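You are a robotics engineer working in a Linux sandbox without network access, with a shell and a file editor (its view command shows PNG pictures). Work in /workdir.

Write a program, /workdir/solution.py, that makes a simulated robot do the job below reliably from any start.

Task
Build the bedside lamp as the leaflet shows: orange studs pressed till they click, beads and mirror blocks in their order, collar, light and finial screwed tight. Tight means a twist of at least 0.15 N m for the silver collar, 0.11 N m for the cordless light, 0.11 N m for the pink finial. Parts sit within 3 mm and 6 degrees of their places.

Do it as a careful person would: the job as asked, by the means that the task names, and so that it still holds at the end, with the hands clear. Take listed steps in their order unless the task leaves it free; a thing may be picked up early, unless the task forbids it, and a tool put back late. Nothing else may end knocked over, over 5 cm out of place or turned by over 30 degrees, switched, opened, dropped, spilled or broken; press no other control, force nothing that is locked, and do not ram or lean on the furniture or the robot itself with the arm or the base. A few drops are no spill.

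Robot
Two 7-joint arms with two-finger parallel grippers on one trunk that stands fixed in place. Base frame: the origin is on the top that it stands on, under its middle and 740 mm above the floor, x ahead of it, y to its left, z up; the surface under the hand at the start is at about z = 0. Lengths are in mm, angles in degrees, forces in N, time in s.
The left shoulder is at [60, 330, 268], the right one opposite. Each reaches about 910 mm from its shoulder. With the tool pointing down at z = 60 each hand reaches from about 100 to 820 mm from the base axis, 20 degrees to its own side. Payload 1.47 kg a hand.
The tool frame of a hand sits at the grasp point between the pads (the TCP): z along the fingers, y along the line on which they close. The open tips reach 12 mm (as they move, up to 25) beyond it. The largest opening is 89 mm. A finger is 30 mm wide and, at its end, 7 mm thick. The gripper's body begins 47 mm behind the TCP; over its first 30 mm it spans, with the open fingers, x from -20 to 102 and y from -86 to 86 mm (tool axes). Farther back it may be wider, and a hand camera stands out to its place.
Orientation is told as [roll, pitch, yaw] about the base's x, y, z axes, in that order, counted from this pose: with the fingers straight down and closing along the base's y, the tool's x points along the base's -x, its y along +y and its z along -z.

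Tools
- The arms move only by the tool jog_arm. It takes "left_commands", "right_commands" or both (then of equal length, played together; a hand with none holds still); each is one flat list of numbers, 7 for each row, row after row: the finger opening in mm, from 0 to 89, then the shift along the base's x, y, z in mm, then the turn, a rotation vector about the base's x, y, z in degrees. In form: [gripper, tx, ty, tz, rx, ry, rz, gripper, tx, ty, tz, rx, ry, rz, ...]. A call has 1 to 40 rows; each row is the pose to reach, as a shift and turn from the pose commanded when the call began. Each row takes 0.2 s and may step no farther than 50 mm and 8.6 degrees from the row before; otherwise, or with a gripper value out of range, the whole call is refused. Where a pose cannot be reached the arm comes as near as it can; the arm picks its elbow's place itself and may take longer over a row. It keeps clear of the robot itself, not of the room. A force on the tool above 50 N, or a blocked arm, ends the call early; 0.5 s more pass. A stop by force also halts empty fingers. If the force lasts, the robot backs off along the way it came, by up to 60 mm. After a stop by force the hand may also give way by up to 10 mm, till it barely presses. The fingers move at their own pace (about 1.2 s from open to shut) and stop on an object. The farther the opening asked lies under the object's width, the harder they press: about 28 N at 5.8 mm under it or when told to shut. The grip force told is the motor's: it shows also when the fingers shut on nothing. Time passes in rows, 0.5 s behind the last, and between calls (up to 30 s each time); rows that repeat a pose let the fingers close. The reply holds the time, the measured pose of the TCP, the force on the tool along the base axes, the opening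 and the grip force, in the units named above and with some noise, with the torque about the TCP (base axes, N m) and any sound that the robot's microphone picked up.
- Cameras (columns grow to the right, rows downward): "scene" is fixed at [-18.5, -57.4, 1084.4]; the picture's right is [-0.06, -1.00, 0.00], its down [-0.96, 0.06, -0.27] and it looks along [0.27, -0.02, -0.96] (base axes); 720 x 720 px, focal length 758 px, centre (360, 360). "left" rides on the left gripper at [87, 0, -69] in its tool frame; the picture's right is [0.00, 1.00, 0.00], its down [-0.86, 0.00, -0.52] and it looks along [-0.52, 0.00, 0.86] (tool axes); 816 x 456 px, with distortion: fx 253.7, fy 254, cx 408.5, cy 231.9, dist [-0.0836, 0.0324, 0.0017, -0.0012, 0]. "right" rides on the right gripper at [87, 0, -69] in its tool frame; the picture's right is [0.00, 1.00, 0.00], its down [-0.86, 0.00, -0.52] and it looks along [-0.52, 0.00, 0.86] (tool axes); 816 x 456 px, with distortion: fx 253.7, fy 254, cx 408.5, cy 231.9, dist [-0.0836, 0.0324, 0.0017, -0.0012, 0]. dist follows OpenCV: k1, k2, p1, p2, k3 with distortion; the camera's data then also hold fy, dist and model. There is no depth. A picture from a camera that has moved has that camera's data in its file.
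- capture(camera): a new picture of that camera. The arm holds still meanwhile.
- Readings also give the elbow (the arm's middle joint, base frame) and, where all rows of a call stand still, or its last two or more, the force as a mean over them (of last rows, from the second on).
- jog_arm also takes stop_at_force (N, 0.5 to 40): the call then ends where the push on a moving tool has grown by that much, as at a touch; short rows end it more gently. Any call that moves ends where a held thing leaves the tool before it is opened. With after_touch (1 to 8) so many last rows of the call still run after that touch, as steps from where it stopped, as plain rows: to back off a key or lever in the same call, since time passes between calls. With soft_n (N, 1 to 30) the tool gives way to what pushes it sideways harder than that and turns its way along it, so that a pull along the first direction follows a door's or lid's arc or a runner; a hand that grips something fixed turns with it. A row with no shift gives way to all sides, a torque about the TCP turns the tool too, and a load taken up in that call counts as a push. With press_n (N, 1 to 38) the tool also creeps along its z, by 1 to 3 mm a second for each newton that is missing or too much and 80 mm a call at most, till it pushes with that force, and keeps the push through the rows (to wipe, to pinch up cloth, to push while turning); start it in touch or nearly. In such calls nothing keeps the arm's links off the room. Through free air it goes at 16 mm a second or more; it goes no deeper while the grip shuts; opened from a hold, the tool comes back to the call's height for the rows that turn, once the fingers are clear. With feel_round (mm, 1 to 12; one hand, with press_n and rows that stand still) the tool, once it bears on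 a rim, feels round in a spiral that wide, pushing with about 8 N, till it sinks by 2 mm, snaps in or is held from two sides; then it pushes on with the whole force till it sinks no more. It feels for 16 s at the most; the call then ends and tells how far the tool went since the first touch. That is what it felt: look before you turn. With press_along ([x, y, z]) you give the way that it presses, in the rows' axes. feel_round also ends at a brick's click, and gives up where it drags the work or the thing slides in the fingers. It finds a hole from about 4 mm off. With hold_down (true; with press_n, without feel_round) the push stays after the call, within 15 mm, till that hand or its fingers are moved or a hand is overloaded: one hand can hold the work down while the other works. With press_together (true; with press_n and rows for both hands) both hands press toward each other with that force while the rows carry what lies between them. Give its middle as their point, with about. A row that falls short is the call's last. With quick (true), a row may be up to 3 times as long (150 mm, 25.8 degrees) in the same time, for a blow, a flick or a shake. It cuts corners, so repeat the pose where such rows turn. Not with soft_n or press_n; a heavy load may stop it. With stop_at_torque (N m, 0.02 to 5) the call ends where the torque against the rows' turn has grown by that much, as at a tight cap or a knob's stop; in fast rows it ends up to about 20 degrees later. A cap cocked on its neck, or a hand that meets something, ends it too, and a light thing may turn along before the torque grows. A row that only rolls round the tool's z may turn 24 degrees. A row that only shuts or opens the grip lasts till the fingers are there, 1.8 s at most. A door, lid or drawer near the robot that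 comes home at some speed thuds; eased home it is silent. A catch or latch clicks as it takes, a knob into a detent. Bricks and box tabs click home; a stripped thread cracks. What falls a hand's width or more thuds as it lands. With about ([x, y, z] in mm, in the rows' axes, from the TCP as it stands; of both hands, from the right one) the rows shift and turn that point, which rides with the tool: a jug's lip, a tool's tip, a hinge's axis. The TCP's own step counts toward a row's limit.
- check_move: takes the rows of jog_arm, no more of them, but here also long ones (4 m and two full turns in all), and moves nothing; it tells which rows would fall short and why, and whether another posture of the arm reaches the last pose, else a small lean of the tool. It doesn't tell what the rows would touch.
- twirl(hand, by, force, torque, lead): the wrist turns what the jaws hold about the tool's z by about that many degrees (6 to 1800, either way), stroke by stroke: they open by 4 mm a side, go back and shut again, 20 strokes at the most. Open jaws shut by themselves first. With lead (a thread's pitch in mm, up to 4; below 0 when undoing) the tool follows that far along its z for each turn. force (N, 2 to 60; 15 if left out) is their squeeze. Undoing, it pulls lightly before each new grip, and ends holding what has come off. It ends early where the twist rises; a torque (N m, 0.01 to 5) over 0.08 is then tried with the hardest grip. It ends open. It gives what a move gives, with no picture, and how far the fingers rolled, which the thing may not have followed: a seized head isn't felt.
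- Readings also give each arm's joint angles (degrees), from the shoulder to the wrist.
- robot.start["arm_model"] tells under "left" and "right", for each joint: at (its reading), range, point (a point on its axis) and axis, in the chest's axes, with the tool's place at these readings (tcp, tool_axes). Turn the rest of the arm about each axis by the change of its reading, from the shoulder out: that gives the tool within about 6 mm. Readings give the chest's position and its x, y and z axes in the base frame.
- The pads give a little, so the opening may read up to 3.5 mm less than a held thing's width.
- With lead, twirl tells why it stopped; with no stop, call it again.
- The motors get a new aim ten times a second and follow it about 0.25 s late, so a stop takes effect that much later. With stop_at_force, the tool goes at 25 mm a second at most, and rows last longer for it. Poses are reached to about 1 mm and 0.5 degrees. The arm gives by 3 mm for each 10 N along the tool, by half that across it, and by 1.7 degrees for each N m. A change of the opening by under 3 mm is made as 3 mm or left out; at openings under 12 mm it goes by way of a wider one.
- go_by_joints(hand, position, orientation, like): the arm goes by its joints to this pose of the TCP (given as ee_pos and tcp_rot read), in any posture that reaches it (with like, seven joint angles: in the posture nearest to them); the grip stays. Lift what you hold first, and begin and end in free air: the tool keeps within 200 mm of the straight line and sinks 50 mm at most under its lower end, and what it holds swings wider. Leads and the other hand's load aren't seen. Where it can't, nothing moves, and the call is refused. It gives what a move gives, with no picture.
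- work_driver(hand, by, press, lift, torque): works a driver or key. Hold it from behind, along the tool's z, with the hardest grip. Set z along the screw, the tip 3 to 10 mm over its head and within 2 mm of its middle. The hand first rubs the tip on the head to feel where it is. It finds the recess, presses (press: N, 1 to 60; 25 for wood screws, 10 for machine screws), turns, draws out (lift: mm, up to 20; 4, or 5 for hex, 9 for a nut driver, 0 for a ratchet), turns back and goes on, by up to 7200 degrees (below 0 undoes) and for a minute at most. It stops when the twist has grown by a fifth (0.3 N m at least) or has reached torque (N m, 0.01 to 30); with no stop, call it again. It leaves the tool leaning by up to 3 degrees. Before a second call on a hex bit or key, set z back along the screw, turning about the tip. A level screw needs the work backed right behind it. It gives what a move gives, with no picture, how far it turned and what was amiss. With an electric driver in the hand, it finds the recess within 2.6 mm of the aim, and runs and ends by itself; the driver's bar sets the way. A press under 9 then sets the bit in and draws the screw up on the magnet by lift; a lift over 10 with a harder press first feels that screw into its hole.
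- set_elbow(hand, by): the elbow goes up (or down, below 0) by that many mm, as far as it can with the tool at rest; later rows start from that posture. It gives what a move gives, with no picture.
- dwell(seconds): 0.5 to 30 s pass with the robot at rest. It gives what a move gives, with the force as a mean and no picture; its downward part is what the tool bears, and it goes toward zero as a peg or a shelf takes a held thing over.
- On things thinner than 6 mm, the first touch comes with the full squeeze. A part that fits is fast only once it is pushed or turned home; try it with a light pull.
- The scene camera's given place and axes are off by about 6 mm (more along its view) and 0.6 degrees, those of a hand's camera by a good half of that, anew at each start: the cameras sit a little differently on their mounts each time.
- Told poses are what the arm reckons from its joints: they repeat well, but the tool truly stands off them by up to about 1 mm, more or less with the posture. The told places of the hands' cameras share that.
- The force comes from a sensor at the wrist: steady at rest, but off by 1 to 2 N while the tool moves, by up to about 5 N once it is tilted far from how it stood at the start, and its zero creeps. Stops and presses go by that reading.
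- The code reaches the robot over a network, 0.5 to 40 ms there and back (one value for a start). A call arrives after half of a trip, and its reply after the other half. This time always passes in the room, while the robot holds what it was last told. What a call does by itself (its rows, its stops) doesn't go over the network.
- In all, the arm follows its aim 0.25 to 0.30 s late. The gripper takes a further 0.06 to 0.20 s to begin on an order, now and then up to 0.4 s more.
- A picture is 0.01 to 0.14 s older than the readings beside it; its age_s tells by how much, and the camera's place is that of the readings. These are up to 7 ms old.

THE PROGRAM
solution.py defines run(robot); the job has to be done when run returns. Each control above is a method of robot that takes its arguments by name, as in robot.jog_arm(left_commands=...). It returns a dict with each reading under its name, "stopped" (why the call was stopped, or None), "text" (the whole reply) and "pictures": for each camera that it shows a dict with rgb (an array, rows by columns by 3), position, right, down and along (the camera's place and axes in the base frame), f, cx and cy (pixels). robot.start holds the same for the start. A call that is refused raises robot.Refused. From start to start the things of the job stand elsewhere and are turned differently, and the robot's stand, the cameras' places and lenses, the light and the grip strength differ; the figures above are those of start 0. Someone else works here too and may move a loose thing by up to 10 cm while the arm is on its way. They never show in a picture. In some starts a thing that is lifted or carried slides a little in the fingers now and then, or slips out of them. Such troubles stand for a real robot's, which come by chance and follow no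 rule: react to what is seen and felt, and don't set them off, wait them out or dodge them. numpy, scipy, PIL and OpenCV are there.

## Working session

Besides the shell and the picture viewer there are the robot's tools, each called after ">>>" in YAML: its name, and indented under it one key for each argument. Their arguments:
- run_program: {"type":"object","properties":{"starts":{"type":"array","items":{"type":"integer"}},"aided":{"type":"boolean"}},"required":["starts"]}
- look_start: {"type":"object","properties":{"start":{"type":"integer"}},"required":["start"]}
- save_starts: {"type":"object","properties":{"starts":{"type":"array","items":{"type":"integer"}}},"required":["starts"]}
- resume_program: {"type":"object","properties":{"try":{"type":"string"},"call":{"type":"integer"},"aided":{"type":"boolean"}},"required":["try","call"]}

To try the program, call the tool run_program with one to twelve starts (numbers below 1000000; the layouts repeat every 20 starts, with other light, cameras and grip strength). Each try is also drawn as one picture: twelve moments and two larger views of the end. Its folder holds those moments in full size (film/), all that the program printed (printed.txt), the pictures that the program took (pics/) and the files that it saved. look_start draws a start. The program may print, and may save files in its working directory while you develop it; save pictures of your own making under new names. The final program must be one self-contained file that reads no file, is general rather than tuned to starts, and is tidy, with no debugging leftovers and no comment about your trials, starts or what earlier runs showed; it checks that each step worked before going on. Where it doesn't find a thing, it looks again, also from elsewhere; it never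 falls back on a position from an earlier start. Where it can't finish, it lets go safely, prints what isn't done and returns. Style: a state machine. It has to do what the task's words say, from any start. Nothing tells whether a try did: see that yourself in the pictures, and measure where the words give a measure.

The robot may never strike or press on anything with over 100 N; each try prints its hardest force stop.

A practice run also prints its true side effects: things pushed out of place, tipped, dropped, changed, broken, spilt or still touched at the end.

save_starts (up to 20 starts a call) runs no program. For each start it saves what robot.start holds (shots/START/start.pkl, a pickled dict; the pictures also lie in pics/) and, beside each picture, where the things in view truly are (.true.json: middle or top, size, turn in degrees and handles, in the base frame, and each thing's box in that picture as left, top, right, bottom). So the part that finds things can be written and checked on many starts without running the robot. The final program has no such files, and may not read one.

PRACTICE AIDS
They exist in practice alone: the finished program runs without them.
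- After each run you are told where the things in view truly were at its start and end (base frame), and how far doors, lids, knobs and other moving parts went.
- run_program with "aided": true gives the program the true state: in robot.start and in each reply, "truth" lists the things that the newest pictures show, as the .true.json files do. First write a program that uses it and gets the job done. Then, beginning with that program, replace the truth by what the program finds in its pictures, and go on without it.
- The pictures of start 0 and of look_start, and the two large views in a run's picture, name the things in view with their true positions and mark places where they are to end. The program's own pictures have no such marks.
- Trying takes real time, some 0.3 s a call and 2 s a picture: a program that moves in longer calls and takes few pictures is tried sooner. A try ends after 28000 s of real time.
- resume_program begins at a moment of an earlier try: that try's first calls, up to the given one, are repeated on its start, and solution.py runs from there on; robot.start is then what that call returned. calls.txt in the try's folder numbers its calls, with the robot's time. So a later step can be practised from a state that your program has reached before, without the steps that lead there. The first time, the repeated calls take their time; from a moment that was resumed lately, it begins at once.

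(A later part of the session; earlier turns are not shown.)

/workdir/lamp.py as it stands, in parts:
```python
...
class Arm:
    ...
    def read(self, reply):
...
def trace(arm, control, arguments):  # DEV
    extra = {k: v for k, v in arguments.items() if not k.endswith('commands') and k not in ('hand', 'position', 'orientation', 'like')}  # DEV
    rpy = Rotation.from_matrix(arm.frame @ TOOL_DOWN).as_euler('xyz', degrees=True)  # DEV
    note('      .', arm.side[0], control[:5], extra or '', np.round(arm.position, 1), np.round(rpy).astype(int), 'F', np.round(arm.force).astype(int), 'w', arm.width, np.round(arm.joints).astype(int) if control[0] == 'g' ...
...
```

```bash
cd /workdir; grep -v "^      \." runs/015_start7/trace.txt | cut -c1-220 | sed -n 1,75p
```

```text
STATE survey 0 setbacks 0 t 0
mounts [ 2.9  0.4 -2.7 -0.1 -0.  -0.1] [ 0.6 -0.6 11.9 -0.1  0.  -0. ] mat [ 191. -337.  -10.] [512. 530.  10.]
    survey #17 lamp shade [ 449.5 -260.3   10. ] tilt 0 yaw 99 score 0.53 err [-0.5  0.7  0. ] true tilt 0 yaw -110.0 [10.0, 92.0]
    survey #17 pink bead [204.9 341.7  10. ] tilt 0 yaw 0 score 0.78 err [-1.1  0.7 -0.5] true tilt 0 yaw -166.0 [10.0, 23.0]
    survey #17 orange stud [308.5 -30.6  10. ] tilt 0 yaw 0 score 0.71 err [-0.5  0.4  0. ] true tilt 0 yaw 9.0 [10.0, 28.0]
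    survey #17 blue bead [117.8 120.3   0. ] tilt 0 yaw 0 score 0.70 err [-1.2  0.3 -0.5] true tilt 0 yaw -163.0 [0.0, 13.0]
    survey #17 orange stud [ 302.6 -128.5   10. ] tilt 0 yaw 0 score 0.70 err [-0.4  0.5  0. ] true tilt 0 yaw 81.0 [10.0, 28.0]
    survey #17 pink finial [499.1 339.6  10. ] tilt 0 yaw 0 score 0.64 err [-0.9  1.6  0. ] true tilt 0 yaw 104.0 [10.0, 32.0]
    survey #17 orange stud [ 272.7 -310.4   10. ] tilt 0 yaw 0 score 0.62 err [-0.3  0.6  0. ] true tilt 0 yaw -40.0 [10.0, 28.0]
    survey #17 orange stud [283.3  39.8  10. ] tilt 0 yaw 0 score 0.61 err [-0.7  0.8  0. ] true tilt 0 yaw -140.0 [10.0, 28.0]
    survey #17 black bead [344.  306.4  10. ] tilt 0 yaw -1 score 0.74 err [-1.   0.4 -0.5] true tilt 0 yaw -25.0 [10.0, 23.0]
    survey #17 black bead [217.9 272.5  10. ] tilt 0 yaw 0 score 0.73 err [-1.1  0.5 -0.5] true tilt 0 yaw -124.0 [10.0, 23.0]
    survey #17 mirror block [355.5 371.9  10. ] tilt 0 yaw 27 score 0.66 err [-1.5  0.9  0. ] true tilt 0 yaw 28.0 [10.0, 38.0]
    survey #17 mirror block [400.3 424.9  10. ] tilt 0 yaw 33 score 0.59 err [-1.7  0.9  0. ] true tilt 0 yaw -56.0 [10.0, 38.0]
    survey #17 mirror block [372.1 240.   10. ] tilt 0 yaw 77 score 0.54 err [-0.9  1.   0. ] true tilt 0 yaw -103.0 [10.0, 38.0]
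    survey #17 cordless light [487.  -26.5  30.9] tilt 90 yaw 75 score 0.53 err [-1.1  0.7 -0.1] true tilt 90 yaw -101.0 [10.0, 52.0]
    survey #17 silver collar [ 321.9 -283.3   10. ] tilt 0 yaw 0 score 0.37 err [-0.1  1.7  0. ] true tilt 0 yaw 153.0 [10.0, 34.0]
    survey #17 lamp base [377.5  78.1  10. ] tilt 0 yaw 34 score 0.38 err [-0.5  0.1  0.5] true tilt 0 yaw -56.0 [10.0, 177.0]
STATE choose 0 setbacks 0 t 214
STATE examine 0 setbacks 0 t 214
    examine #19 orange stud [309.  -30.6  10. ] tilt 0 yaw 0 score 0.60 [(0, 59), (90, 32), (90, 27), (90, 26), (180, 25)] err [-0.   0.4  0. ] true tilt 0 yaw 9.0 [10.0, 28.0]
STATE pick 0 setbacks 0 t 308
   grip [ 0.   0.  20.5] [ 0.  0. -1.] opening 31.3 cost 1.0
    hover #20 orange stud [307.7 -30.6  10. ] tilt 0 yaw 0 score 0.71 [-1.3  0.   0. ] err [-1.3  0.4  0. ] true tilt 0 yaw 9.0 [10.0, 28.0]
STATE carry 0 setbacks 0 t 362
    in hand #21 orange stud score 0.50 -> 0.83 seen off [-0.1  1.   0.7] axis x 2.7 true off [ 1.5 -0.4  0.2] tilt 0
    lamp #21 lamp base [377.9  76.6  10. ] tilt 0 yaw 33 score 0.55 [ 0.5 -1.6  0. ] err [-0.1 -1.4  0.5] true tilt 0 yaw -56.0 [10.0, 177.0]
    in hand #22 orange stud score 0.49 -> 0.84 seen off [-0.7  1.   1.5] axis x 2.3 true off [ 0.7 -0.2  0.2] tilt 0
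    lamp #22 lamp base [377.6  76.7  10. ] tilt 0 yaw 33 score 0.52 [-0.3  0.2  0. ] err [-0.4 -1.3  0.5] true tilt 0 yaw -56.0 [10.0, 177.0]
STATE fit 0 setbacks 0 t 413
    25.5] | right_elbow: [-37.0, -230.2, 531.1] | left joints allow a turn about the tool's z of: [130.0, -220.0] | the left tool went since the first touch: [0.1, 3.0, -11.2] | chest position: [0.1, 0.0, 267.9] | chest 
   left -2.3048231354245523
STATE check 0 setbacks 0 t 458
    lamp #23 lamp base [377.8  76.9  10. ] tilt 0 yaw 33 score 0.49 [0.2 0.1 0. ] err [-0.2 -1.1  0.5] true tilt 0 yaw -56.0 [10.0, 177.0]
    check #23 orange stud [387.6 126.8  35.4] tilt 0 yaw 33 score 0.68 [0.  0.  3.4] err [-0.4 -1.2  3.4] true tilt 0 yaw -9.0 [32.0, 50.0]
STATE choose 1 setbacks 0 t 462
STATE examine 1 setbacks 0 t 462
    examine #25 orange stud [282.6  38.9  10. ] tilt 0 yaw 0 score 0.72 [(0, 72), (90, 46), (90, 45), (90, 44), (180, 40)] err [-1.4 -0.1  0. ] true tilt 0 yaw -140.0 [10.0, 28.0]
STATE pick 1 setbacks 0 t 493
   grip [ 0.   0.  20.5] [ 0.  0. -1.] opening 31.3 cost 1.0
    hover #26 orange stud [283.7  39.   10. ] tilt 0 yaw 0 score 0.67 [1.  0.1 0. ] err [-0.3  0.   0. ] true tilt 0 yaw -140.0 [10.0, 28.0]
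STATE carry 1 setbacks 0 t 548
    in hand #27 orange stud score 0.39 -> 0.71 seen off [-2.4 -0.   2.2] axis x 3.0 true off [ 0.5  0.4 -0.1] tilt 0
    lamp #27 lamp base [378.2  77.   10. ] tilt 0 yaw 33 score 0.32 [0.4 0.2 0. ] err [ 0.2 -1.   0.5] true tilt 0 yaw -56.0 [10.0, 177.0]
    in hand #28 orange stud score 0.40 -> 0.84 seen off [-3.1 -0.1  2.9] axis x 2.4 true off [ 0.3 -0.4  0.6] tilt 0
    lamp #28 lamp base [378.   77.3  10. ] tilt 0 yaw 34 score 0.33 [-0.1  0.3  0. ] err [ 0.  -0.7  0.5] true tilt 0 yaw -56.0 [10.0, 177.0]
STATE fit 1 setbacks 0 t 601
    0] | right_elbow: [143.2, -206.1, 526.0] | right joints allow a turn about the tool's z of: [170.0, -260.0] | the right tool went since the first touch: [-0.1, 0.8, -2.8] | chest position: [0.1, 0.0, 267.9] | chest a
   left -1.8963068382917427
STATE check 1 setbacks 0 t 673
    lamp #29 lamp base [377.9  77.8  10. ] tilt 0 yaw 34 score 0.44 [-0.1  0.5  0. ] err [-0.1 -0.2  0.5] true tilt 0 yaw -56.0 [10.0, 177.0]
    check #29 orange stud [327.9  87.4  31.1] tilt 0 yaw 34 score 0.60 [ 0.   0.  -0.9] err [-0.1 -0.6 -0.9] true tilt 0 yaw 171.0 [32.0, 50.0]
STATE choose 2 setbacks 0 t 678
STATE examine 2 setbacks 0 t 678
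    examine #31 orange stud [ 302.5 -128.4   10. ] tilt 0 yaw 0 score 0.62 [(0, 63), (90, 33), (90, 31), (90, 27), (180, -4)] err [-0.5  0.6  0. ] true tilt 0 yaw 81.0 [10.0, 28.0]
STATE pick 2 setbacks 0 t 707
   grip [ 0.   0.  20.5] [ 0.  0. -1.] opening 31.3 cost 1.0
    hover #32 orange stud [ 304.4 -132.4   10. ] tilt 0 yaw 0 score 0.00 [ 1.9 -4.   0. ] err [-27.6  41.6   0. ] true tilt 0 yaw 70.0 [10.0, 28.0]
SETBACK the orange stud is not where it was
STATE recover 2 setbacks 1 t 737
STATE choose 2 setbacks 1 t 741
STATE search 2 setbacks 1 t 741
    search #35 lamp shade [ 449.5 -260.3   10. ] tilt 0 yaw 99 score 0.53 err [-0.5  0.7  0. ] true tilt 0 yaw -110.0 [10.0, 92.0]
    search #35 pink bead [204.9 341.7  10. ] tilt 0 yaw 0 score 0.78 err [-1.1  0.7 -0.5] true tilt 0 yaw -166.0 [10.0, 23.0]
    search #35 blue bead [117.8 120.3   0. ] tilt 0 yaw 0 score 0.70 err [-1.2  0.3 -0.5] true tilt 0 yaw -163.0 [0.0, 13.0]
    search #35 pink finial [499.1 339.6  10. ] tilt 0 yaw 0 score 0.64 err [-0.9  1.6  0. ] true tilt 0 yaw 104.0 [10.0, 32.0]
    search #35 orange stud [ 272.7 -310.4   10. ] tilt 0 yaw 0 score 0.62 err [-0.3  0.6  0. ] true tilt 0 yaw -40.0 [10.0, 28.0]
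    search #35 black bead [344.  306.4  10. ] tilt 0 yaw -1 score 0.74 err [-1.   0.4 -0.5] true tilt 0 yaw -25.0 [10.0, 23.0]
    search #35 black bead [217.9 272.5  10. ] tilt 0 yaw 0 score 0.73 err [-1.1  0.5 -0.5] true tilt 0 yaw -124.0 [10.0, 23.0]
    search #35 mirror block [355.5 371.9  10. ] tilt 0 yaw 27 score 0.66 err [-1.5  0.9  0. ] true tilt 0 yaw 28.0 [10.0, 38.0]
    search #35 mirror block [400.3 424.9  10. ] tilt 0 yaw 33 score 0.59 err [-1.7  0.9  0. ] true tilt 0 yaw -56.0 [10.0, 38.0]
    search #35 mirror block [372.1 240.   10. ] tilt 0 yaw 77 score 0.54 err [-0.9  1.   0. ] true tilt 0 yaw -103.0 [10.0, 38.0]
    search #35 cordless light [487.  -26.5  30.9] tilt 90 yaw 75 score 0.53 err [-1.1  0.7 -0.1] true tilt 90 yaw -101.0 [10.0, 52.0]
    search #35 silver collar [ 321.9 -283.3   10. ] tilt 0 yaw 0 score 0.37 err [-0.1  1.7  0. ] true tilt 0 yaw 153.0 [10.0, 34.0]
    search #35 orange stud [ 332.1 -173.1   10. ] tilt 0 yaw 0 score 0.66 err [ 0.1  0.9 -0. ] true tilt 0 yaw 70.0 [10.0, 28.0]
```

View /workdir/runs/015_start7/film.png

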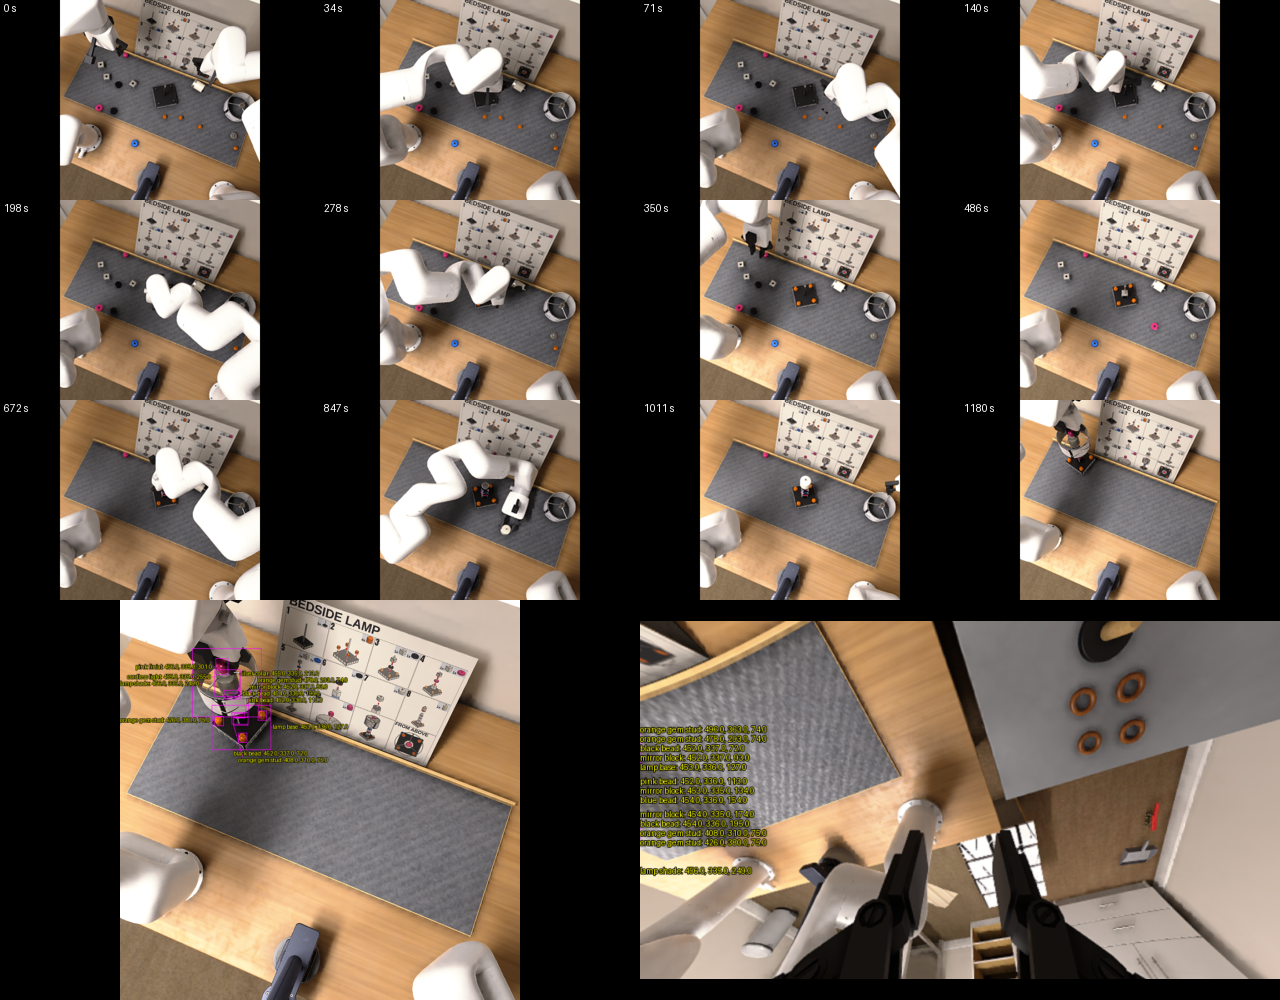

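```bash
cd /workdir && cat > tr.sh <<'EOF'
#!/bin/bash
# tr.sh run from_regex to_regex
grep -v "^      \.\|^    survey\|^    search\|STATE choose\|STATE recover" runs/$1/trace.txt | sed -E 's/^ +[^ ]*.*(joints allow[^|]*\|)//; s/\| chest position.*//; s/ true tilt/ T/; s/setbacks/sb/; s/mirror |orange |silver |cordless |lamp base //' | cut -c1-${2:-170}
EOF
chmod +x tr.sh; ./tr.sh 015_start7 | awk '/STATE examine 4/{f=1} f' | grep -v "^    examine\|^    lamp\|STATE pick\|^   grip" | head -150 | sed -n '1,200p' | awk '/STATE examine 11/{f=1} !f' | grep -v "STATE examine\|STATE check\|STATE carry\|STATE fit"
```

```text
    hover #50 black bead [343.4 306.1  10. ] tilt 0 yaw 0 score 0.53 [-0.7  0.2  0. ] err [-1.6  0.1 -0.5] T 0 yaw -25.0 [10.0, 23.0]
    in hand #51 black bead score 0.47 -> 0.69 seen off [ 0.9  1.4 -0.4] axis x -2.1 true off [ 1.6 -0.5 -0.6] tilt 0
 the left tool went since the first touch: [-1.1, 2.3, -72.1] 
   left 72.70287538023429
    check #52 black bead [377.1  78.   30.6] tilt 0 yaw 33 score 0.78 [ 0.   0.  -1.4] err [-0.9 -0.  -1.9] T 0 yaw -50.0 [32.0, 45.0]
    hover #55 block [373.1 238.9  10. ] tilt 0 yaw 76 score 0.57 [ 1.5 -0.4  0. ] err [ 0.1 -0.1 -0. ] T 0 yaw -103.0 [10.0, 38.0]
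    in hand #56 block score 0.50 -> 0.63 seen off [ 0.2  0.1 -0.4] axis x -0.3 true off [0.6 0.2 0.3] tilt 0
 chest position: [0.1, 0.0, 267.9] | chest axes: [[1.0, 0.0, 0.0], [0.0, 1.0, 0.0], [0.0, 0.0, 1.0]]
   left 60.600741502574266
    check #57 block [377.1  78.8  44.5] tilt 0 yaw 24 score 0.44 [ 0.   0.  -0.5] err [-0.9  0.8 -0.5] T 0 yaw -155.0 [45.0, 73.0]
   travel failed go_by_joints was refused: it found no way there; nothing moved
    hover #60 pink bead [205.7 341.   10. ] tilt 0 yaw 0 score 0.58 [1.4 0.3 0. ] err [-0.3  0.  -0.5] T 0 yaw -166.0 [10.0, 23.0]
STATE set_down 6 sb 0 t 1409
    in hand #61 pink bead score 0.40 -> 0.67 seen off [ 2.2  0.1 -1.4] axis x -2.0 true off [0.5 0.  0.3] tilt 0
   set down [ 296. -105.   17.] tilt 0
    hover #64 pink bead [ 294.6 -105.1   10. ] tilt 0 yaw 0 score 0.68 [-0.9 -0.5  0. ] err [-1.4 -0.1 -0.5] T 0 yaw -106.0 [10.0, 23.0]
    in hand #65 pink bead score 0.32 -> 0.68 seen off [-0.3  1.3 -0.4] axis x -0.0 true off [ 0.8  0.1 -0.9] tilt 0
 chest position: [0.1, 0.0, 267.9] | chest axes: [[1.0, 0.0, 0.0], [0.0, 1.0, 0.0], [0.0, 0.0, 1.0]]
   left 31.702215213798624
    check #66 pink bead [376.9  78.2  73.8] tilt 0 yaw 33 score 0.62 [0.  0.  0.8] err [-1.1  0.2  0.3] T 0 yaw -81.0 [73.0, 86.0]
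    hover #69 block [355.2 370.5  10. ] tilt 0 yaw 28 score 0.69 [-0.3 -0.5  0. ] err [-1.8 -0.5  0. ] T 0 yaw 28.0 [10.0, 38.0]
    in hand #70 block score 0.50 -> 0.72 seen off [ 0.9  1.5 -0.5] axis x -1.4 true off [ 1.6  0.1 -0.2] tilt 0
 the left tool went since the first touch: [0.3, 1.6, -59.0] 
   left 19.90070866901206
    check #71 block [376.7  78.   85.8] tilt 0 yaw 30 score 0.58 [ 0.   0.  -0.2] err [-1.3  0.  -0.2] T 0 yaw -61.0 [86.0, 114.0]
   travel failed go_by_joints was refused: it found no way there; nothing moved
    hover #74 blue bead [118.8 119.9   0. ] tilt 0 yaw 0 score 0.58 [1.1 0.4 0. ] err [-0.2 -0.1 -0.5] T 0 yaw -163.0 [0.0, 13.0]
    in hand #75 blue bead score 0.42 -> 0.68 seen off [-2.  -0.   2.8] axis x -2.1 true off [ 0.7 -0.   0.1] tilt 0
 the right tool went since the first touch: [-0.6, 0.4, -51.1] 
   left -0.09811092272619248
    check #76 blue bead [377.8  78.1 111.5] tilt 0 yaw 33 score 0.37 [ 0.   0.  -2.5] err [-0.2 -0.9 -2. ] T 0 yaw -170.0 [114.0, 127.0]
    hover #79 block [400.  423.7  10. ] tilt 0 yaw 31 score 0.61 [-0.4 -0.4  0. ] err [-2.  -0.3  0. ] T 0 yaw -56.0 [10.0, 38.0]
    in hand #80 block score 0.47 -> 0.76 seen off [ 0.5  1.3 -0.1] axis x -1.8 true off [ 2.3 -0.2  0. ] tilt 0
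 the left tool went since the first touch: [-0.8, 0.4, -38.0] 
   left -0.39967515563401435
    check #81 block [377.2  77.9 126.7] tilt 0 yaw 37 score 0.44 [ 0.   0.  -0.3] err [-0.8 -0.1 -0.3] T 0 yaw -146.0 [127.0, 155.0]
   travel failed go_by_joints was refused: it found no way there; nothing moved
   travel failed go_by_joints was refused: it found no way there; nothing moved
   travel failed go_by_joints was refused: it found no way there; nothing moved
   travel failed go_by_joints was refused: it found no way there; nothing moved
    hover #84 black bead [218.8 272.   10. ] tilt 0 yaw 0 score 0.38 [0.6 0.3 0. ] err [-0.2  0.  -0.5] T 0 yaw -124.0 [10.0, 23.0]
    in hand #85 black bead score 0.42 -> 0.66 seen off [-1.6 -0.6  1.8] axis x -1.5 true off [-0.4 -0.4  0.3] tilt 0
 the right tool went since the first touch: [0.0, -0.6, -10.3] 
   left -0.3920979446382944
    check #86 black bead [377.6  78.  153.5] tilt 0 yaw 34 score 0.41 [ 0.   0.  -1.5] err [-0.4 -0.  -1. ] T 0 yaw -114.0 [155.0, 168.0]
```

```bash
cd /workdir && awk '/STATE carry 11/{f=1} f' runs/015_start7/trace.txt | grep -v "^      \. . go_by" | sed -E 's/^ +[^ ]*.*(joints allow[^|]*\|)//; s/\| chest position.*//; s/ true tilt/ T/; s/setbacks/sb/; s/mirror |orange |silver |cordless |lamp base //' | awk '/STATE/{s=$2} s=="fit"||s=="screw"||!/^      \./' | grep -v "STATE choose\|STATE examine\|STATE pick" | cut -c1-230 | head -90
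```

```text
STATE carry 11 sb 0 t 2389
    in hand #90 collar score 0.17 -> 0.44 seen off [ 3.7  1.2 -5.6] axis x 5.8 true off [-1.4 -0.1 -0.1] tilt 1
    lamp #90 [376.9  78.3  10. ] tilt 0 yaw 33 score 0.45 [-0.7  0.3  0. ] err [-1.1  0.3  0.5] T 0 yaw -56.0 [10.0, 177.0]
STATE fit 11 sb 0 t 2407
      . l jog_a {'press_n': 8, 'feel_round': 3} [376.3  78.9 200.7] [  0   1 143] F [ 5  0 -3] w 26.9  stopped in row 5 (left hand): it sank and bears again, or is held from two sides; the commanded pose is now the measured one 
 the left tool went since the first touch: [-2.2, 1.1, 0.8] 
   left 4.202072469539843
STATE screw 11 sb 0 t 2495
    in hand #91 collar score 0.20 -> 0.63 seen off [-1.1  0.9 -0.8] axis x 2.2 true off [-0.5  0.1  0.2] tilt 1
      . l twirl {'by': 720, 'force': 25, 'torque': 0.21, 'lead': 1.25} [377.4  77.7 197.5] [ -1   1 143] F [ 1  0 -1] w 41.1   
    , 0.0, 160.1] | right_contact_force: [0.2, 0.2, 0.3] | right_mean force: [0.08, 0.26, 0.21] | right_moment: [-0.05, 0.05, -0.01] | right_grip_width: 88.7 | right_grasp_force: 0.1 | right_joint angles: [-45.5, -38.0, 0.2, 121.6
      . l twirl {'by': 720, 'force': 25, 'torque': 0.21, 'lead': 1.25} [376.5  78.3 195.6] [ -1   2 167] F [ 1  0 -1] w 41.1  the twist at the wrist rose to the torque asked for 
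    n force: [0.04, 0.2, 0.18] | right_moment: [-0.06, 0.06, -0.02] | right_grip_width: 88.7 | right_grasp_force: 0.1 | right_joint angles: [-45.5, -38.0, 0.2, 121.6, 0.2, 96.5, -25.4] | right_elbow: [-37.0, -231.1, 530.8] 
      . l jog_a  [376.5  78.3 195.5] [ -1   2 167] F [ 1  0 -1] w 41.1   
STATE check 11 sb 0 t 3211
    lamp #92 [376.5  78.4  10. ] tilt 0 yaw 34 score 0.43 [-0.5  0.2  0. ] err [-0.5  0.4  0.5] T 0 yaw -56.0 [10.0, 177.0]
    check #92 collar [376.5  78.4 168.5] tilt 0 yaw 34 score 0.54 [0.  0.  0.5] err [-0.5  0.4  0.5] T 0 yaw -126.0 [168.0, 192.0]
    examine #94 light [487.2 -27.8  30.9] tilt 90 yaw 74 score 0.52 [(90, 232), (90, 120), (90, -14), (0, -28)] err [-1.1 -0.5 -0.1] T 90 yaw -101.0 [10.0, 52.0]
   grip [ 0.   0.  19.4] [ 1.  -0.  -0.3] opening 53.5 cost 16.9
    hover #95 light [487.5 -26.4  30.9] tilt 90 yaw 74 score 0.51 [0.3 1.4 0. ] err [-0.8  0.9 -0.1] T 90 yaw -101.0 [10.0, 52.0]
STATE set_down 12 sb 0 t 3297
    in hand #96 light score 0.42 -> 0.58 seen off [-0.2 -0.8  0.4] axis x -0.1 true off [0.7 0.2 0.2] tilt 1
   set down [261. -72.  37.] tilt 0
    examine #98 light [260.4 -70.8  10. ] tilt 0 yaw 0 score 0.48 [(0, 233), (90, -45), (90, -59), (90, -61)] err [-0.6  0.2 -0.5] T 0 yaw 5.0 [10.0, 83.0]
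   grip [ 0.   0.  13.9] [ 0.  0. -1.] opening 53.5 cost 1.2
    hover #99 light [259.8 -71.9  10. ] tilt 0 yaw 0 score 0.62 [-0.7 -1.1  0. ] err [-1.2 -0.9 -0.5] T 0 yaw 5.0 [10.0, 83.0]
STATE carry 12 sb 0 t 3499
    in hand #100 light score 0.10 -> 0.32 seen off [ 0.1  1.4 -0.7] axis x 0.4 true off [-0.1  0.  -0.3] tilt 0
    lamp #100 [376.4  78.2  10. ] tilt 0 yaw 34 score 0.39 [-0.  -0.2  0. ] err [-0.6  0.2  0.5] T 0 yaw -56.0 [10.0, 177.0]
STATE fit 12 sb 0 t 3518
      . l jog_a {'press_n': 8, 'feel_round': 3} [378.8  79.1 242.7] [  0   0 138] F [-6 -1  7] w 38.8   
 the left tool went since the first touch: [1.2, 0.7, 0.3] 
   left 4.80203280681738
STATE screw 12 sb 0 t 3663
    in hand #101 light score 0.14 -> 0.37 seen off [-0.3  1.1 -0.3] axis x 0.3 true off [ 0.4 -0.2  0.3] tilt 0
      . l twirl {'by': 720, 'force': 25, 'torque': 0.16, 'lead': 1.25} [377.8  78.2 239.7] [  0   0 139] F [ 1  0 -2] w 57.6   
    .1, 159.9] | right_contact_force: [-0.5, 0.1, 0.2] | right_mean force: [-0.55, 0.15, 0.21] | right_moment: [-0.04, -0.06, -0.02] | right_grip_width: 88.7 | right_grasp_force: 0.1 | right_joint angles: [-45.7, -38.0, 0.3, 121.5
      . l twirl {'by': 720, 'force': 25, 'torque': 0.16, 'lead': 1.25} [377.6  78.5 238.4] [  0   0 141] F [ 0  0 -1] w 57.6  the twist at the wrist rose to the torque asked for 
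    force: [-0.49, 0.1, 0.17] | right_moment: [-0.04, -0.04, -0.02] | right_grip_width: 88.7 | right_grasp_force: 0.0 | right_joint angles: [-45.7, -38.0, 0.3, 121.5, 0.4, 96.5, -25.4] | right_elbow: [-37.0, -229.8, 531.0] 
      . l jog_a  [377.6  78.5 238.4] [  0   0 141] F [ 0  0 -1] w 53.6   
STATE check 12 sb 0 t 4053
    lamp #102 [376.9  78.6  10. ] tilt 0 yaw 34 score 0.40 [0.4 0.4 0. ] err [-1.1  0.6  0.5] T 0 yaw -56.0 [10.0, 177.0]
    check #102 light [376.9  78.6 184.3] tilt 0 yaw 36 score 0.48 [0.  0.  0.3] err [-1.1  0.6 -0.2] T 0 yaw 27.0 [185.0, 258.0]
    examine #104 lamp shade [ 449.8 -260.3   10. ] tilt 0 yaw 99 score 0.69 [(0, 957), (0, 722), (0, 688)] err [-0.2  0.7 -0. ] T 0 yaw -110.0 [10.0, 92.0]
   grip [ 0.   0.  20.4] [ 0.  0. -1.] opening 38.0 cost 1.0
    hover #105 lamp shade [ 449.8 -260.5   10. ] tilt 0 yaw 99 score 0.70 [ 0.1 -0.2  0. ] err [-0.2  0.5 -0. ] T 0 yaw -110.0 [10.0, 92.0]
STATE carry 13 sb 0 t 4130
    in hand #106 lamp shade score 0.51 -> 0.60 seen off [-0.5 -0.6  0.5] axis x -0.2 true off [ 0.  -0.6  0.1] tilt 0
    lamp #106 [375.9  80.6  10. ] tilt 0 yaw 34 score 0.40 [-1.   2.1  0. ] err [-2.1  2.6  0.5] T 0 yaw -56.0 [10.0, 177.0]
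    in hand #107 lamp shade score 0.51 -> 0.59 seen off [-0.4 -0.6  0.3] axis x -0.3 true off [ 0.4 -0.5 -0.4] tilt 0
    lamp #107 [375.4  81.3  10. ] tilt 0 yaw 34 score 0.62 [-0.5  0.7 -0. ] err [-2.6  3.3  0.5] T 0 yaw -56.0 [10.0, 177.0]
STATE fit 13 sb 0 t 4158
      . r jog_a {'press_n': 8, 'feel_round': 4} [377.6  78.8 268.6] [   0    1 -140] F [0 0 1] w 23.1  stopped in row 5 (right hand): it sank and bears again, or is held from two sides; the commanded pose is now the measured one 
 the right tool went since the first touch: [1.9, -4.0, -19.1] 
   left 0.6044401177285295
      . r jog_a  [377.6  78.8 268.6] [   0    1 -140] F [-1  0  0] w 38.4   
STATE check 13 sb 0 t 4202
    lamp #108 [375.8  80.   10. ] tilt 0 yaw 33 score 0.28 [ 0.4 -1.3  0. ] err [-2.2  2.   0.5] T 0 yaw -56.0 [10.0, 177.0]
    check #108 lamp shade [375.8  80.  166.2] tilt 0 yaw 31 score 0.28 [ 0.   0.  -1.8] err [-1.2  1.  -2.8] T 0 yaw -84.0 [169.0, 251.0]
    examine #110 pink finial [498.6 337.4  10. ] tilt 0 yaw 0 score 0.49 [(0, 51), (180, 49), (90, 29), (90, 25), (180, 18), (90, 16)] err [-1.4 -0.6  0. ] T 0 yaw 104.0 [10.0, 32.0]
    examine #111 pink finial [498.7 338.3  10. ] tilt 0 yaw 0 score 0.51 [(0, 84), (180, 58), (90, 30), (90, 20), (90, 17), (180, -3)] err [-1.3  0.3  0. ] T 0 yaw 104.0 [10.0, 32.0]
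   grip [ 9.   0.  19.9] [ 0.  0. -1.] opening 37.0 cost 13.0
    hover #112 pink finial [497.9 338.4  10. ] tilt 0 yaw 0 score 0.32 [-0.8  0.1  0. ] err [-2.1  0.4  0. ] T 0 yaw 104.0 [10.0, 32.0]
STATE set_down 14 sb 0 t 4280
    in hand #113 pink finial score 0.25 -> 0.61 seen off [ 4.3  0.4 -4.2] axis x 3.5 true off [ 1.8 -0.5  0.4] tilt 0
   set down [450. 340.  21.] tilt 0
    examine #115 pink finial [450.8 339.1  10. ] tilt 0 yaw 0 score 0.65 [(0, 86), (90, 49), (90, 37), (90, 32), (180, 26)] err [-1.2 -0.9  0. ] T 0 yaw 105.0 [10.0, 32.0]
   grip [ 0.   0.  19.9] [ 0.  0. -1.] opening 37.0 cost 1.1
    hover #116 pink finial [450.8 339.   10. ] tilt 0 yaw 0 score 0.51 [ 0.1 -0.1  0. ] err [-1.2 -1.   0. ] T 0 yaw 105.0 [10.0, 32.0]
STATE carry 14 sb 0 t 4390
    in hand #117 pink finial score 0.23 -> 0.51 seen off [ 0.5  1.  -1.3] axis x 1.1 true off [ 1.3  0.2 -0.4] tilt 0
    lamp #117 [376.6  80.1  10. ] tilt 0 yaw 32 score 0.32 [ 0.8  0.  -0. ] err [-1.4  2.1  0.5] T 0 yaw -56.0 [10.0, 177.0]
STATE fit 14 sb 0 t 4406
      . l jog_a {'press_n': 8, 'feel_round': 3} [376.4  80.3 284. ] [  0   0 143] F [-3 -4  7] w 23.1   
 the left tool went since the first touch: [-1.6, -0.7, -2.2] 
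   left 5.498983510548641
SETBACK the pink finial did not find its thread
STATE recover 14 sb 1 t 4617
SETBACK the left hand did not get through: None
STATE recover 14 sb 2 t 4637
STATE set_down 14 sb 2 t 4649
SETBACK the left hand did not get through: stopped in row 4 (left hand): the force on the tool passed its limit at 50 N (the readings are from after the stop); the commanded pose is now the measured one
STATE recover 14 sb 3 t 4743
SETBACK the left hand did not get through: None
STATE recover 14 sb 4 t 4764
STATE set_down 14 sb 4 t 4777
SETBACK the left hand did not get through: stopped in row 4 (left hand): the force on the tool passed its limit at 56 N (the readings are from after the stop); the commanded pose is now the measured one
STATE recover 14 sb 5 t 4856
STATE set_down 14 sb 5 t 4870
SETBACK the left hand did not get through: stopped in row 4 (left hand): the force on the tool passed its limit at 55 N (the readings are from after the stop); the commanded pose is now the measured one
```

```bash
cd /workdir
head -3 runs/015_start7/calls.txt | cut -c1-200; grep -n "twirl" runs/015_start7/calls.txt | cut -c1-150; python - <<'EOF'
import re,collections
L=open('/workdir/runs/015_start7/calls.txt').read().splitlines()
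print(L[300][:200])
EOF
echo ---; awk '/STATE examine 8/{f=1} f' runs/015_start0/trace.txt | head -24 | cut -c1-200; echo; grep -n "travel failed\|way in" runs/015_start0/trace.txt | cut -c1-120 | awk -F: '{print $2 $3}' | sort | uniq -c | sort -rn | head -8
```

```text
1 3.2 s go_by_joints
2 6.3 s go_by_joints
3 6.3 s check_move
459:459 763.0 s twirl
460:460 802.1 s twirl
514:514 959.8 s twirl
515:515 999.1 s twirl
301 472.8 s jog_arm
---
STATE examine 8 setbacks 0 t 1455
      . r go_by  [222.9 -84.4 236.6] [   0  -20 -120] F [0 0 0] w 42.0 [ 54 -18   3 132   0  86  -3]  
      . r jog_a  [ 204.8 -116.1  133.6] [   0  -20 -120] F [ 0  0 -1] w 88.8   
      . r jog_a  [223.9 -83.4 236.1] [   0  -20 -120] F [ 0 -1 -1] w 88.8   
      . r go_by  [ 258.9 -183.   236. ] [  0 -20 160] F [ 0  0 -1] w 88.8 [ 31 -34  -6 145  11  82  43]  
      . r jog_a  [ 214.8 -166.7  106.2] [  0 -20 160] F [ 0  0 -1] w 88.8   
    examine #64 blue bead [ 186.2 -154.4    7.8] tilt 27 yaw 163 score 0.71 [(28, 122), (28, 122), (28, 121), (0, 2), (90, -3), (0, -4)] err [ 0.1 -0.4  0.6] true tilt 28 yaw -90.0 [0.0, 27.0]
STATE pick 8 setbacks 0 t 1479
      . r jog_a  [ 259.7 -182.5  236.3] [  0 -20 160] F [ 0  0 -1] w 88.8   
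      . r go_by  [ 249.8 -520.1  400.3] [  0   0 160] F [ 0  0 -1] w 88.8 [-46 -38   0 121   0  97 -25]  
   travel failed go_by_joints was refused: it found no way there; nothing moved
   travel failed go_by_joints was refused: it found no way there; nothing moved
   travel failed go_by_joints was refused: it found no way there; nothing moved
   travel failed go_by_joints was refused: it found no way there; nothing moved
   travel failed go_by_joints was refused: it found no way there; nothing moved
   travel failed go_by_joints was refused: it found no way there; nothing moved
   travel failed go_by_joints was refused: it found no way there; nothing moved
   travel failed go_by_joints was refused: it found no way there; nothing moved
SETBACK no arm can get there
STATE recover 8 setbacks 1 t 1498
STATE choose 8 setbacks 1 t 1498
STATE examine 8 setbacks 1 t 1498
      . r go_by  [223.5 -83.9 236. ] [   0  -20 -120] F [ 0 -1 -1] w 88.8 [ 55 -17   2 131  -1  86  -3]  
      . r jog_a  [ 204.9 -116.5  136.1] [   0  -20 -120] F [ 0  0 -1] w 88.8   

     80    travel failed go_by_joints was refused it found no way there; nothing moved
```

```bash
cd /workdir && awk '/STATE pick 0/{f=1} f' runs/015_start11/trace.txt | sed -E 's/^ +[^ ]*.*(joints allow[^|]*\|)//; s/\| chest position.*//; s/ true tilt/ T/; s/setbacks/sb/; s/mirror |orange |silver |cordless |lamp base //; s/; the commanded pose.*one//' | head -48 | cut -c1-190;  grep -n "travel failed\|way in" runs/015_start11/trace.txt | cut -c1-120 | awk -F: '{print $2 $3}' | sort | uniq -c | sort -rn | head -8
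```

```text
STATE pick 0 sb 0 t 304
      . r jog_a  [144.2  40.2 236.4] [  0 -20 -20] F [0 0 0] w 88.9   
      . r go_by  [218.9  12.6 231.9] [   0    0 -120] F [0 0 0] w 88.9 [ 62 -18   3 134   1  64   4]  
   grip [ 0.   0.  20.5] [ 0.  0. -1.] opening 31.3 cost 1.1
      . r jog_a  [218.4  13.1  83.8] [   0    0 -120] F [0 0 0] w 31.2   
    hover #20 stud [218.9  12.4  10. ] tilt 0 yaw 0 score 0.75 [ 0.1 -0.6  0. ] err [-0.1 -0.6  0. ] T 0 yaw -104.0 [10.0, 28.0]
      . r jog_a {'stop_at_force': 10} [218.5  12.3  38.4] [   0    0 -120] F [0 0 0] w 31.2   
      . r jog_a  [219.9  12.4  38.4] [   0    0 -120] F [0 0 1] w 17.2   
      . r jog_a  [219.   12.5 235.9] [   0    0 -120] F [0 0 0] w 17.2   
STATE carry 0 sb 0 t 346
      . r go_by  [279.8  68.8 235.7] [  0   0 158] F [0 0 0] w 17.2 [ 55  -3   6 119   0  64  83]  
    in hand #21 stud score 0.41 -> 0.71 seen off [-1.2  1.1  1.7] axis x -0.2 true off [1.  0.6 0.3] tilt 0
    lamp #21 [315.   31.6  10. ] tilt 0 yaw 87 score 0.46 [1.2 0.4 0. ] err [ 1.  -0.4  0.5] T 0 yaw 88.0 [10.0, 177.0]
      . r jog_a {'stop_at_force': 8} [280.2  68.2  99.4] [  0   0 158] F [0 0 0] w 17.2   
    in hand #22 stud score 0.36 -> 0.73 seen off [-1.9  1.   2.8] axis x 1.0 true off [ 0.4  0.2 -0. ] tilt 1
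    lamp #22 [314.5  31.5  10. ] tilt 0 yaw 87 score 0.53 [-0.5 -0.1  0. ] err [ 0.5 -0.5  0.5] T 0 yaw 88.0 [10.0, 177.0]
      . r jog_a {'stop_at_force': 8} [280.5  68.5  77.8] [  0   0 158] F [0 0 0] w 17.2   
STATE fit 0 sb 0 t 393
      . r jog_a {'press_n': 28, 'feel_round': 4} [272.2  71.4  68.4] [  0   0 158] F [-1 -3  7] w 16.9   
 the right tool went since the first touch: [-9.3, 2.2, -0.8] 
   left 7.994156907391893
SETBACK the stud did not click
STATE recover 0 sb 1 t 484
      . r jog_a  [272.2  71.2 232. ] [  0   0 158] F [0 0 0] w 16.9   
SETBACK the right hand did not get through: None
STATE recover 0 sb 2 t 493
      . r jog_a  [271.9  71.1 235.3] [  0   0 158] F [0 0 0] w 16.9   
STATE set_down 0 sb 2 t 497
      . r go_by  [ 423.5 -244.   235.6] [   0    0 -120] F [0 0 0] w 16.9 [ 14 -19   0 135   0  64 -46]  
      . r jog_a  [ 422.6 -243.3   49.9] [   0    0 -120] F [0 0 0] w 16.9   
    in hand #23 stud score 0.43 -> 0.61 seen off [ 0.8  1.1 -0.4] axis x 3.7 true off [ 1.   0.3 -0.5] tilt 1
      . r jog_a {'stop_at_force': 4} [ 424.2 -243.4   37.2] [   0    0 -120] F [0 0 1] w 16.9   
      . r jog_a  [ 424.1 -243.4   37.2] [   0    0 -120] F [0 0 0] w 30.7   
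   set down [ 424. -244.   18.] tilt 0
      . r jog_a  [ 423.4 -243.8  232.3] [   0    0 -120] F [0 0 0] w 30.7   
STATE choose 0 sb 2 t 576
STATE examine 0 sb 2 t 576
      . r go_by  [ 423.4 -243.6  232.3] [   0    0 -160] F [0 0 0] w 30.7 [ 13 -18   0 135   0  64  -7]  
      . r jog_a  [ 424.5 -243.7  148.3] [   0    0 -160] F [0 0 0] w 88.9   
      . r jog_a  [ 424.2 -244.   232.3] [   0    0 -160] F [0 0 0] w 88.9   
      . r go_by  [ 424.2 -243.7  232. ] [ 0  0 40] F [0 0 0] w 88.9 [ 13 -19   0 135   0  63 153]  
      . r jog_a  [ 423.7 -243.8  118.9] [ 0  0 40] F [0 0 0] w 88.9   
    examine #25 stud [ 423.6 -243.1   10. ] tilt 0 yaw 0 score 0.65 [(0, 62), (90, 37), (90, 36), (180, 31), (90, 18)] err [-0.4 -0.1  0. ] T 0 yaw -98.0 [10.0, 28.0]
STATE pick 0 sb 2 t 603
      . r jog_a  [ 423.5 -244.   231.6] [ 0  0 40] F [0 0 0] w 88.9   
      . r go_by  [ 423.5 -243.1  231.5] [   0    0 -120] F [0 0 0] w 88.9 [ 14 -18  -1 135   0  63 -46]  
   grip [ 0.   0.  20.5] [ 0.  0. -1.] opening 31.3 cost 1.4
      . r jog_a  [ 423.6 -243.1   83.7] [   0    0 -120] F [0 0 0] w 31.7   
    104    travel failed go_by_joints was refused it found no way there; nothing moved
```

```bash
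cd /workdir && for r in 0 7 11; do echo == $r; grep -A2 "feel_round" runs/015_start$r/trace.txt | grep -v "^--" | paste - - - | sed -E "s/.*\. ([lr]) jog_a \{'press_n': ([0-9]+)[^}]*\}/\1 \2/; s/stopped in row . \([a-z]* hand\): //; s/; the commanded pose is now the measured one//; s/\t.*(first touch: [^|]*)\|.*\t/ \1/; s/\t.*\t//; s/(left -?[0-9]*\.[0-9])[0-9]*/\1/" | cut -c1-200; done; grep -B1 -A1 "^STATE check" runs/015_start0/trace.txt | grep "jog" | tail -8 | cut -c1-120;  grep "check #\|in hand" runs/015_start0/trace.txt | cut -c1-170 | tail -12; awk '/SETBACK the pink finial/{f=1} f' runs/015_start7/trace.txt | head -8 | cut -c1-140; sed -n '455,461p;511,516p' runs/015_start7/calls.txt | tr '\n' ';'
```

```text
== 0
r 28 [392.1  -1.8  58.4] [  0   0 120] F [1 0 0] w 16.4  it sank and bears again, or is held from two sides snap first touch: [-1.5, 1.1, -9.1]    left -2.3
l 28 [339.8 -52.2  60.7] [  1   0 150] F [ 0 -1  1] w 16.4  it sank and bears again, or is held from two sides snap first touch: [-0.6, 3.0, -9.4]    left -0.3
r 28 [ 390.7 -104.6   59.3] [   2    1 -120] F [ 0 -1  0] w 16.8  it sank and bears again, or is held from two sides snap first touch: [-1.1, -0.1, -2.2]    left -1.1
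l 28 [442.6 -53.4  60.2] [ 0  0 30] F [1 0 0] w 18.1  it sank and bears again, or is held from two sides snap first touch: [1.1, 0.4, -8.7]    left -0.2
l 8 [390.1 -52.  132.3] [  0   0 130] F [0 0 0] w 30.9    first touch: [0.3, 4.1, -70.6]    left 73.8
r 8 [391.8 -53.6 132.8] [   0    0 -134] F [0 0 0] w 27.9      left 59.8
l 8 [390.2 -52.8 132.2] [  0   0 130] F [0 0 0] w 31.9    first touch: [-1.3, 1.0, -71.0]    left 32.1
r 8 [391.  -54.3 133.5] [   0    0 -135] F [ 0  0 -1] w 27.9    first touch: [-1.6, 0.0, -59.1]    left 19.3
== 7
l 28 [387.8 128.8  58.8] [  0   1 104] F [0 0 0] w 16.3  it sank and bears again, or is held from two sides snap first touch: [0.1, 3.0, -11.2]    left -2.3
r 28 [328.1  88.3  58.6] [   1    0 -166] F [0 1 2] w 16.3  it sank and bears again, or is held from two sides snap first touch: [-0.1, 0.8, -2.8]    left -1.8
l 28 [368.4  28.5  60.5] [  1   2 119] F [ 1 -1  0] w 16.3  it sank and bears again, or is held from two sides snap first touch: [0.2, 0.9, -1.3]    left -0.5
l 28 [429.1  69.2  58.4] [-1  1 19] F [ 2 -1 -2] w 16.3  it sank and bears again, or is held from two sides snap first touch: [0.7, 0.7, -1.2]    left -2.0
l 8 [376.5  79.  132.1] [  0   1 144] F [ 1  0 -1] w 30.4    first touch: [-1.1, 2.3, -72.1]    left 72.7
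r 8 [377.7  78.4 132.8] [   0    0 -146] F [0 0 0] w 28.1      left 60.6
l 8 [377.5  78.4 132.2] [  0   0 144] F [ 1  0 -1] w 32.8      left 31.7
l 8 [377.1  80.  133.7] [  0   0 124] F [ 1 -1 -1] w 28.1    first touch: [0.3, 1.6, -59.0]    left 19.9
r 8 [378.5  78.1 140.5] [   0    0 -127] F [0 0 1] w 32.8  it sank and bears again, or is held from two sides  first touch: [-0.6, 0.4, -51.1]    left -0.0
l 8 [376.7  79.2 153.3] [  0   0 124] F [1 0 0] w 28.1  it sank and bears again, or is held from two sides  first touch: [-0.8, 0.4, -38.0]    left -0.3
r 8 [377.6  77.8 181.1] [   0    1 -126] F [0 0 2] w 32.0  it sank and bears again, or is held from two sides  first touch: [0.0, -0.6, -10.3]    left -0.3
l 8 [376.3  78.9 200.7] [  0   1 143] F [ 5  0 -3] w 26.9  it sank and bears again, or is held from two sides  first touch: [-2.2, 1.1, 0.8]    left 4.2
l 8 [378.8  79.1 242.7] [  0   0 138] F [-6 -1  7] w 38.8    first touch: [1.2, 0.7, 0.3]    left 4.8
r 8 [377.6  78.8 268.6] [   0    1 -140] F [0 0 1] w 23.1  it sank and bears again, or is held from two sides  first touch: [1.9, -4.0, -19.1]    left 0.6
l 8 [376.4  80.3 284. ] [  0   0 143] F [-3 -4  7] w 23.1    first touch: [-1.6, -0.7, -2.2]    left 5.4
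== 11
r 28 [272.2  71.4  68.4] [  0   0 158] F [-1 -3  7] w 16.9    first touch: [-9.3, 2.2, -0.8]    left 7.9
r 28 [278.6  70.5  60.4] [  0   2 107] F [0 0 1] w 16.4  it sank and bears again, or is held from two sides snap first touch: [-0.1, 0.8, -1.4]    left -0.4
l 28 [277.6  -1.8  60.3] [   0    0 -162] F [-1  0  3] w 17.7  it sank and bears again, or is held from two sides  first touch: [0.3, 3.3, -9.0]    left 7.2e-06
l 28 [277.2  -1.8  57.1] [   0    0 -162] F [ 0 -1  0] w 16.9  it sank and bears again, or is held from two sides snap first touch: [-1.2, 3.5, -12.3]    left -3.3
r 28 [348.6  -9.6  60. ] [  2   0 -77] F [ 0 -1 -1] w 16.4  it sank and bears again, or is held from two sides snap first touch: [-0.9, -0.2, -1.2]    left -0.2
      . l jog_a  [390.1 -52.  132.3] [  0   0 130] F [0 0 0] w 45.6   
      . l jog_a  [389.7 -51.8 182.1] [  0   0 130] F [0 0 0] w 45.6   
      . r jog_a  [391.8 -53.6 132.8] [   0    0 -134] F [0 0 0] w 42.0   
      . r jog_a  [392.3 -53.6 183. ] [   0    0 -135] F [0 0 0] w 42.0   
      . l jog_a  [390.2 -52.8 132.2] [  0   0 130] F [0 0 0] w 45.1   
      . l jog_a  [390.3 -53.  182.4] [  0   0 130] F [0 0 0] w 45.1   
      . r jog_a  [391.  -54.3 133.5] [   0    0 -135] F [0 0 0] w 42.0   
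      . r jog_a  [391.6 -54.4 183.2] [   0    0 -135] F [ 0 -1 -1] w 42.0   
    check #36 orange stud [ 391.8 -104.2   32.2] tilt 0 yaw 45 score 0.44 [0.  0.  0.2] err [-0.2 -0.2  0.2] true tilt 0 yaw 84.0 [32.0, 50.0]
    in hand #40 orange stud score 0.33 -> 0.78 seen off [-0.3  1.1  1.1] axis x 2.4 true off [-0.5  0.3  0.9] tilt 0
    in hand #41 orange stud score 0.25 -> 0.73 seen off [ 1.3  1.6 -0.2] axis x 5.0 true off [-0.1  0.2 -0.2] tilt 0
    check #42 orange stud [440.1 -53.   33. ] tilt 0 yaw 44 score 0.39 [0. 0. 1.] err [-2.9 -0.   1. ] true tilt 0 yaw 30.0 [32.0, 50.0]
    in hand #46 black bead score 0.35 -> 0.63 seen off [-0.   1.6  0.2] axis x -1.1 true off [ 1.4 -1.  -0.1] tilt 0
    check #47 black bead [390.1 -53.7  32. ] tilt 0 yaw 44 score 0.71 [ 0.  0. -0.] err [-1.9 -0.7 -0.5] true tilt 0 yaw -67.0 [32.0, 45.0]
    in hand #51 mirror block score 0.29 -> 0.63 seen off [ 0.1  0.7 -1.3] axis x 1.3 true off [ 0.9 -0.5 -0.6] tilt 1
    check #52 mirror block [391.9 -53.7  45.3] tilt 0 yaw 41 score 0.51 [0.  0.  0.3] err [-0.1 -0.7  0.3] true tilt 0 yaw 133.0 [45.0, 73.0]
    in hand #56 pink bead score 0.33 -> 0.71 seen off [ 0.1  1.5 -0.5] axis x -0.9 true off [ 1.6 -1.1 -0.6] tilt 1
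    check #57 pink bead [390.1 -53.8  73.6] tilt 0 yaw 45 score 0.66 [0.  0.  0.6] err [-1.9 -0.8  0.1] true tilt 0 yaw 27.0 [73.0, 86.0]
    in hand #61 mirror block score 0.46 -> 0.66 seen off [ 0.9  0.3 -1.7] axis x 0.6 true off [ 2.2 -0.6 -0.7] tilt 0
    check #62 mirror block [392.  -53.5  84.9] tilt 0 yaw 44 score 0.40 [ 0.   0.  -1.1] err [ 1.  -0.5 -1.1] true tilt 0 yaw -43.0 [86.0, 114.0]
SETBACK the pink finial did not find its thread
STATE recover 14 setbacks 1 t 4617
      . l jog_a  [376.5  84.4 309.1] [  0   0 144] F [  1   0 -17] w 23.1   
SETBACK the left hand did not get through: None
STATE recover 14 setbacks 2 t 4637
      . l jog_a  [376.2  84.3 315.7] [  0   0 144] F [  0   0 -17] w 23.1   
STATE set_down 14 setbacks 2 t 4649
      . l go_by  [448.9 340.2 316.1] [   0   -1 -180] F [ -1  -1 -18] w 23.1 [ -2 -17   0 120   0  78  -1]  
455 702.3 s capture;456 704.0 s jog_arm;457 711.4 s jog_arm;458 711.4 s capture;459 763.0 s twirl;460 802.1 s twirl;461 802.8 s jog_arm;511 888.1 s jog_arm;512 906.0 s jog_arm;513 906.0 s capture;514 959.8 s twirl;515 999.1 s twirl;516 1000.1 s jog_arm;
```

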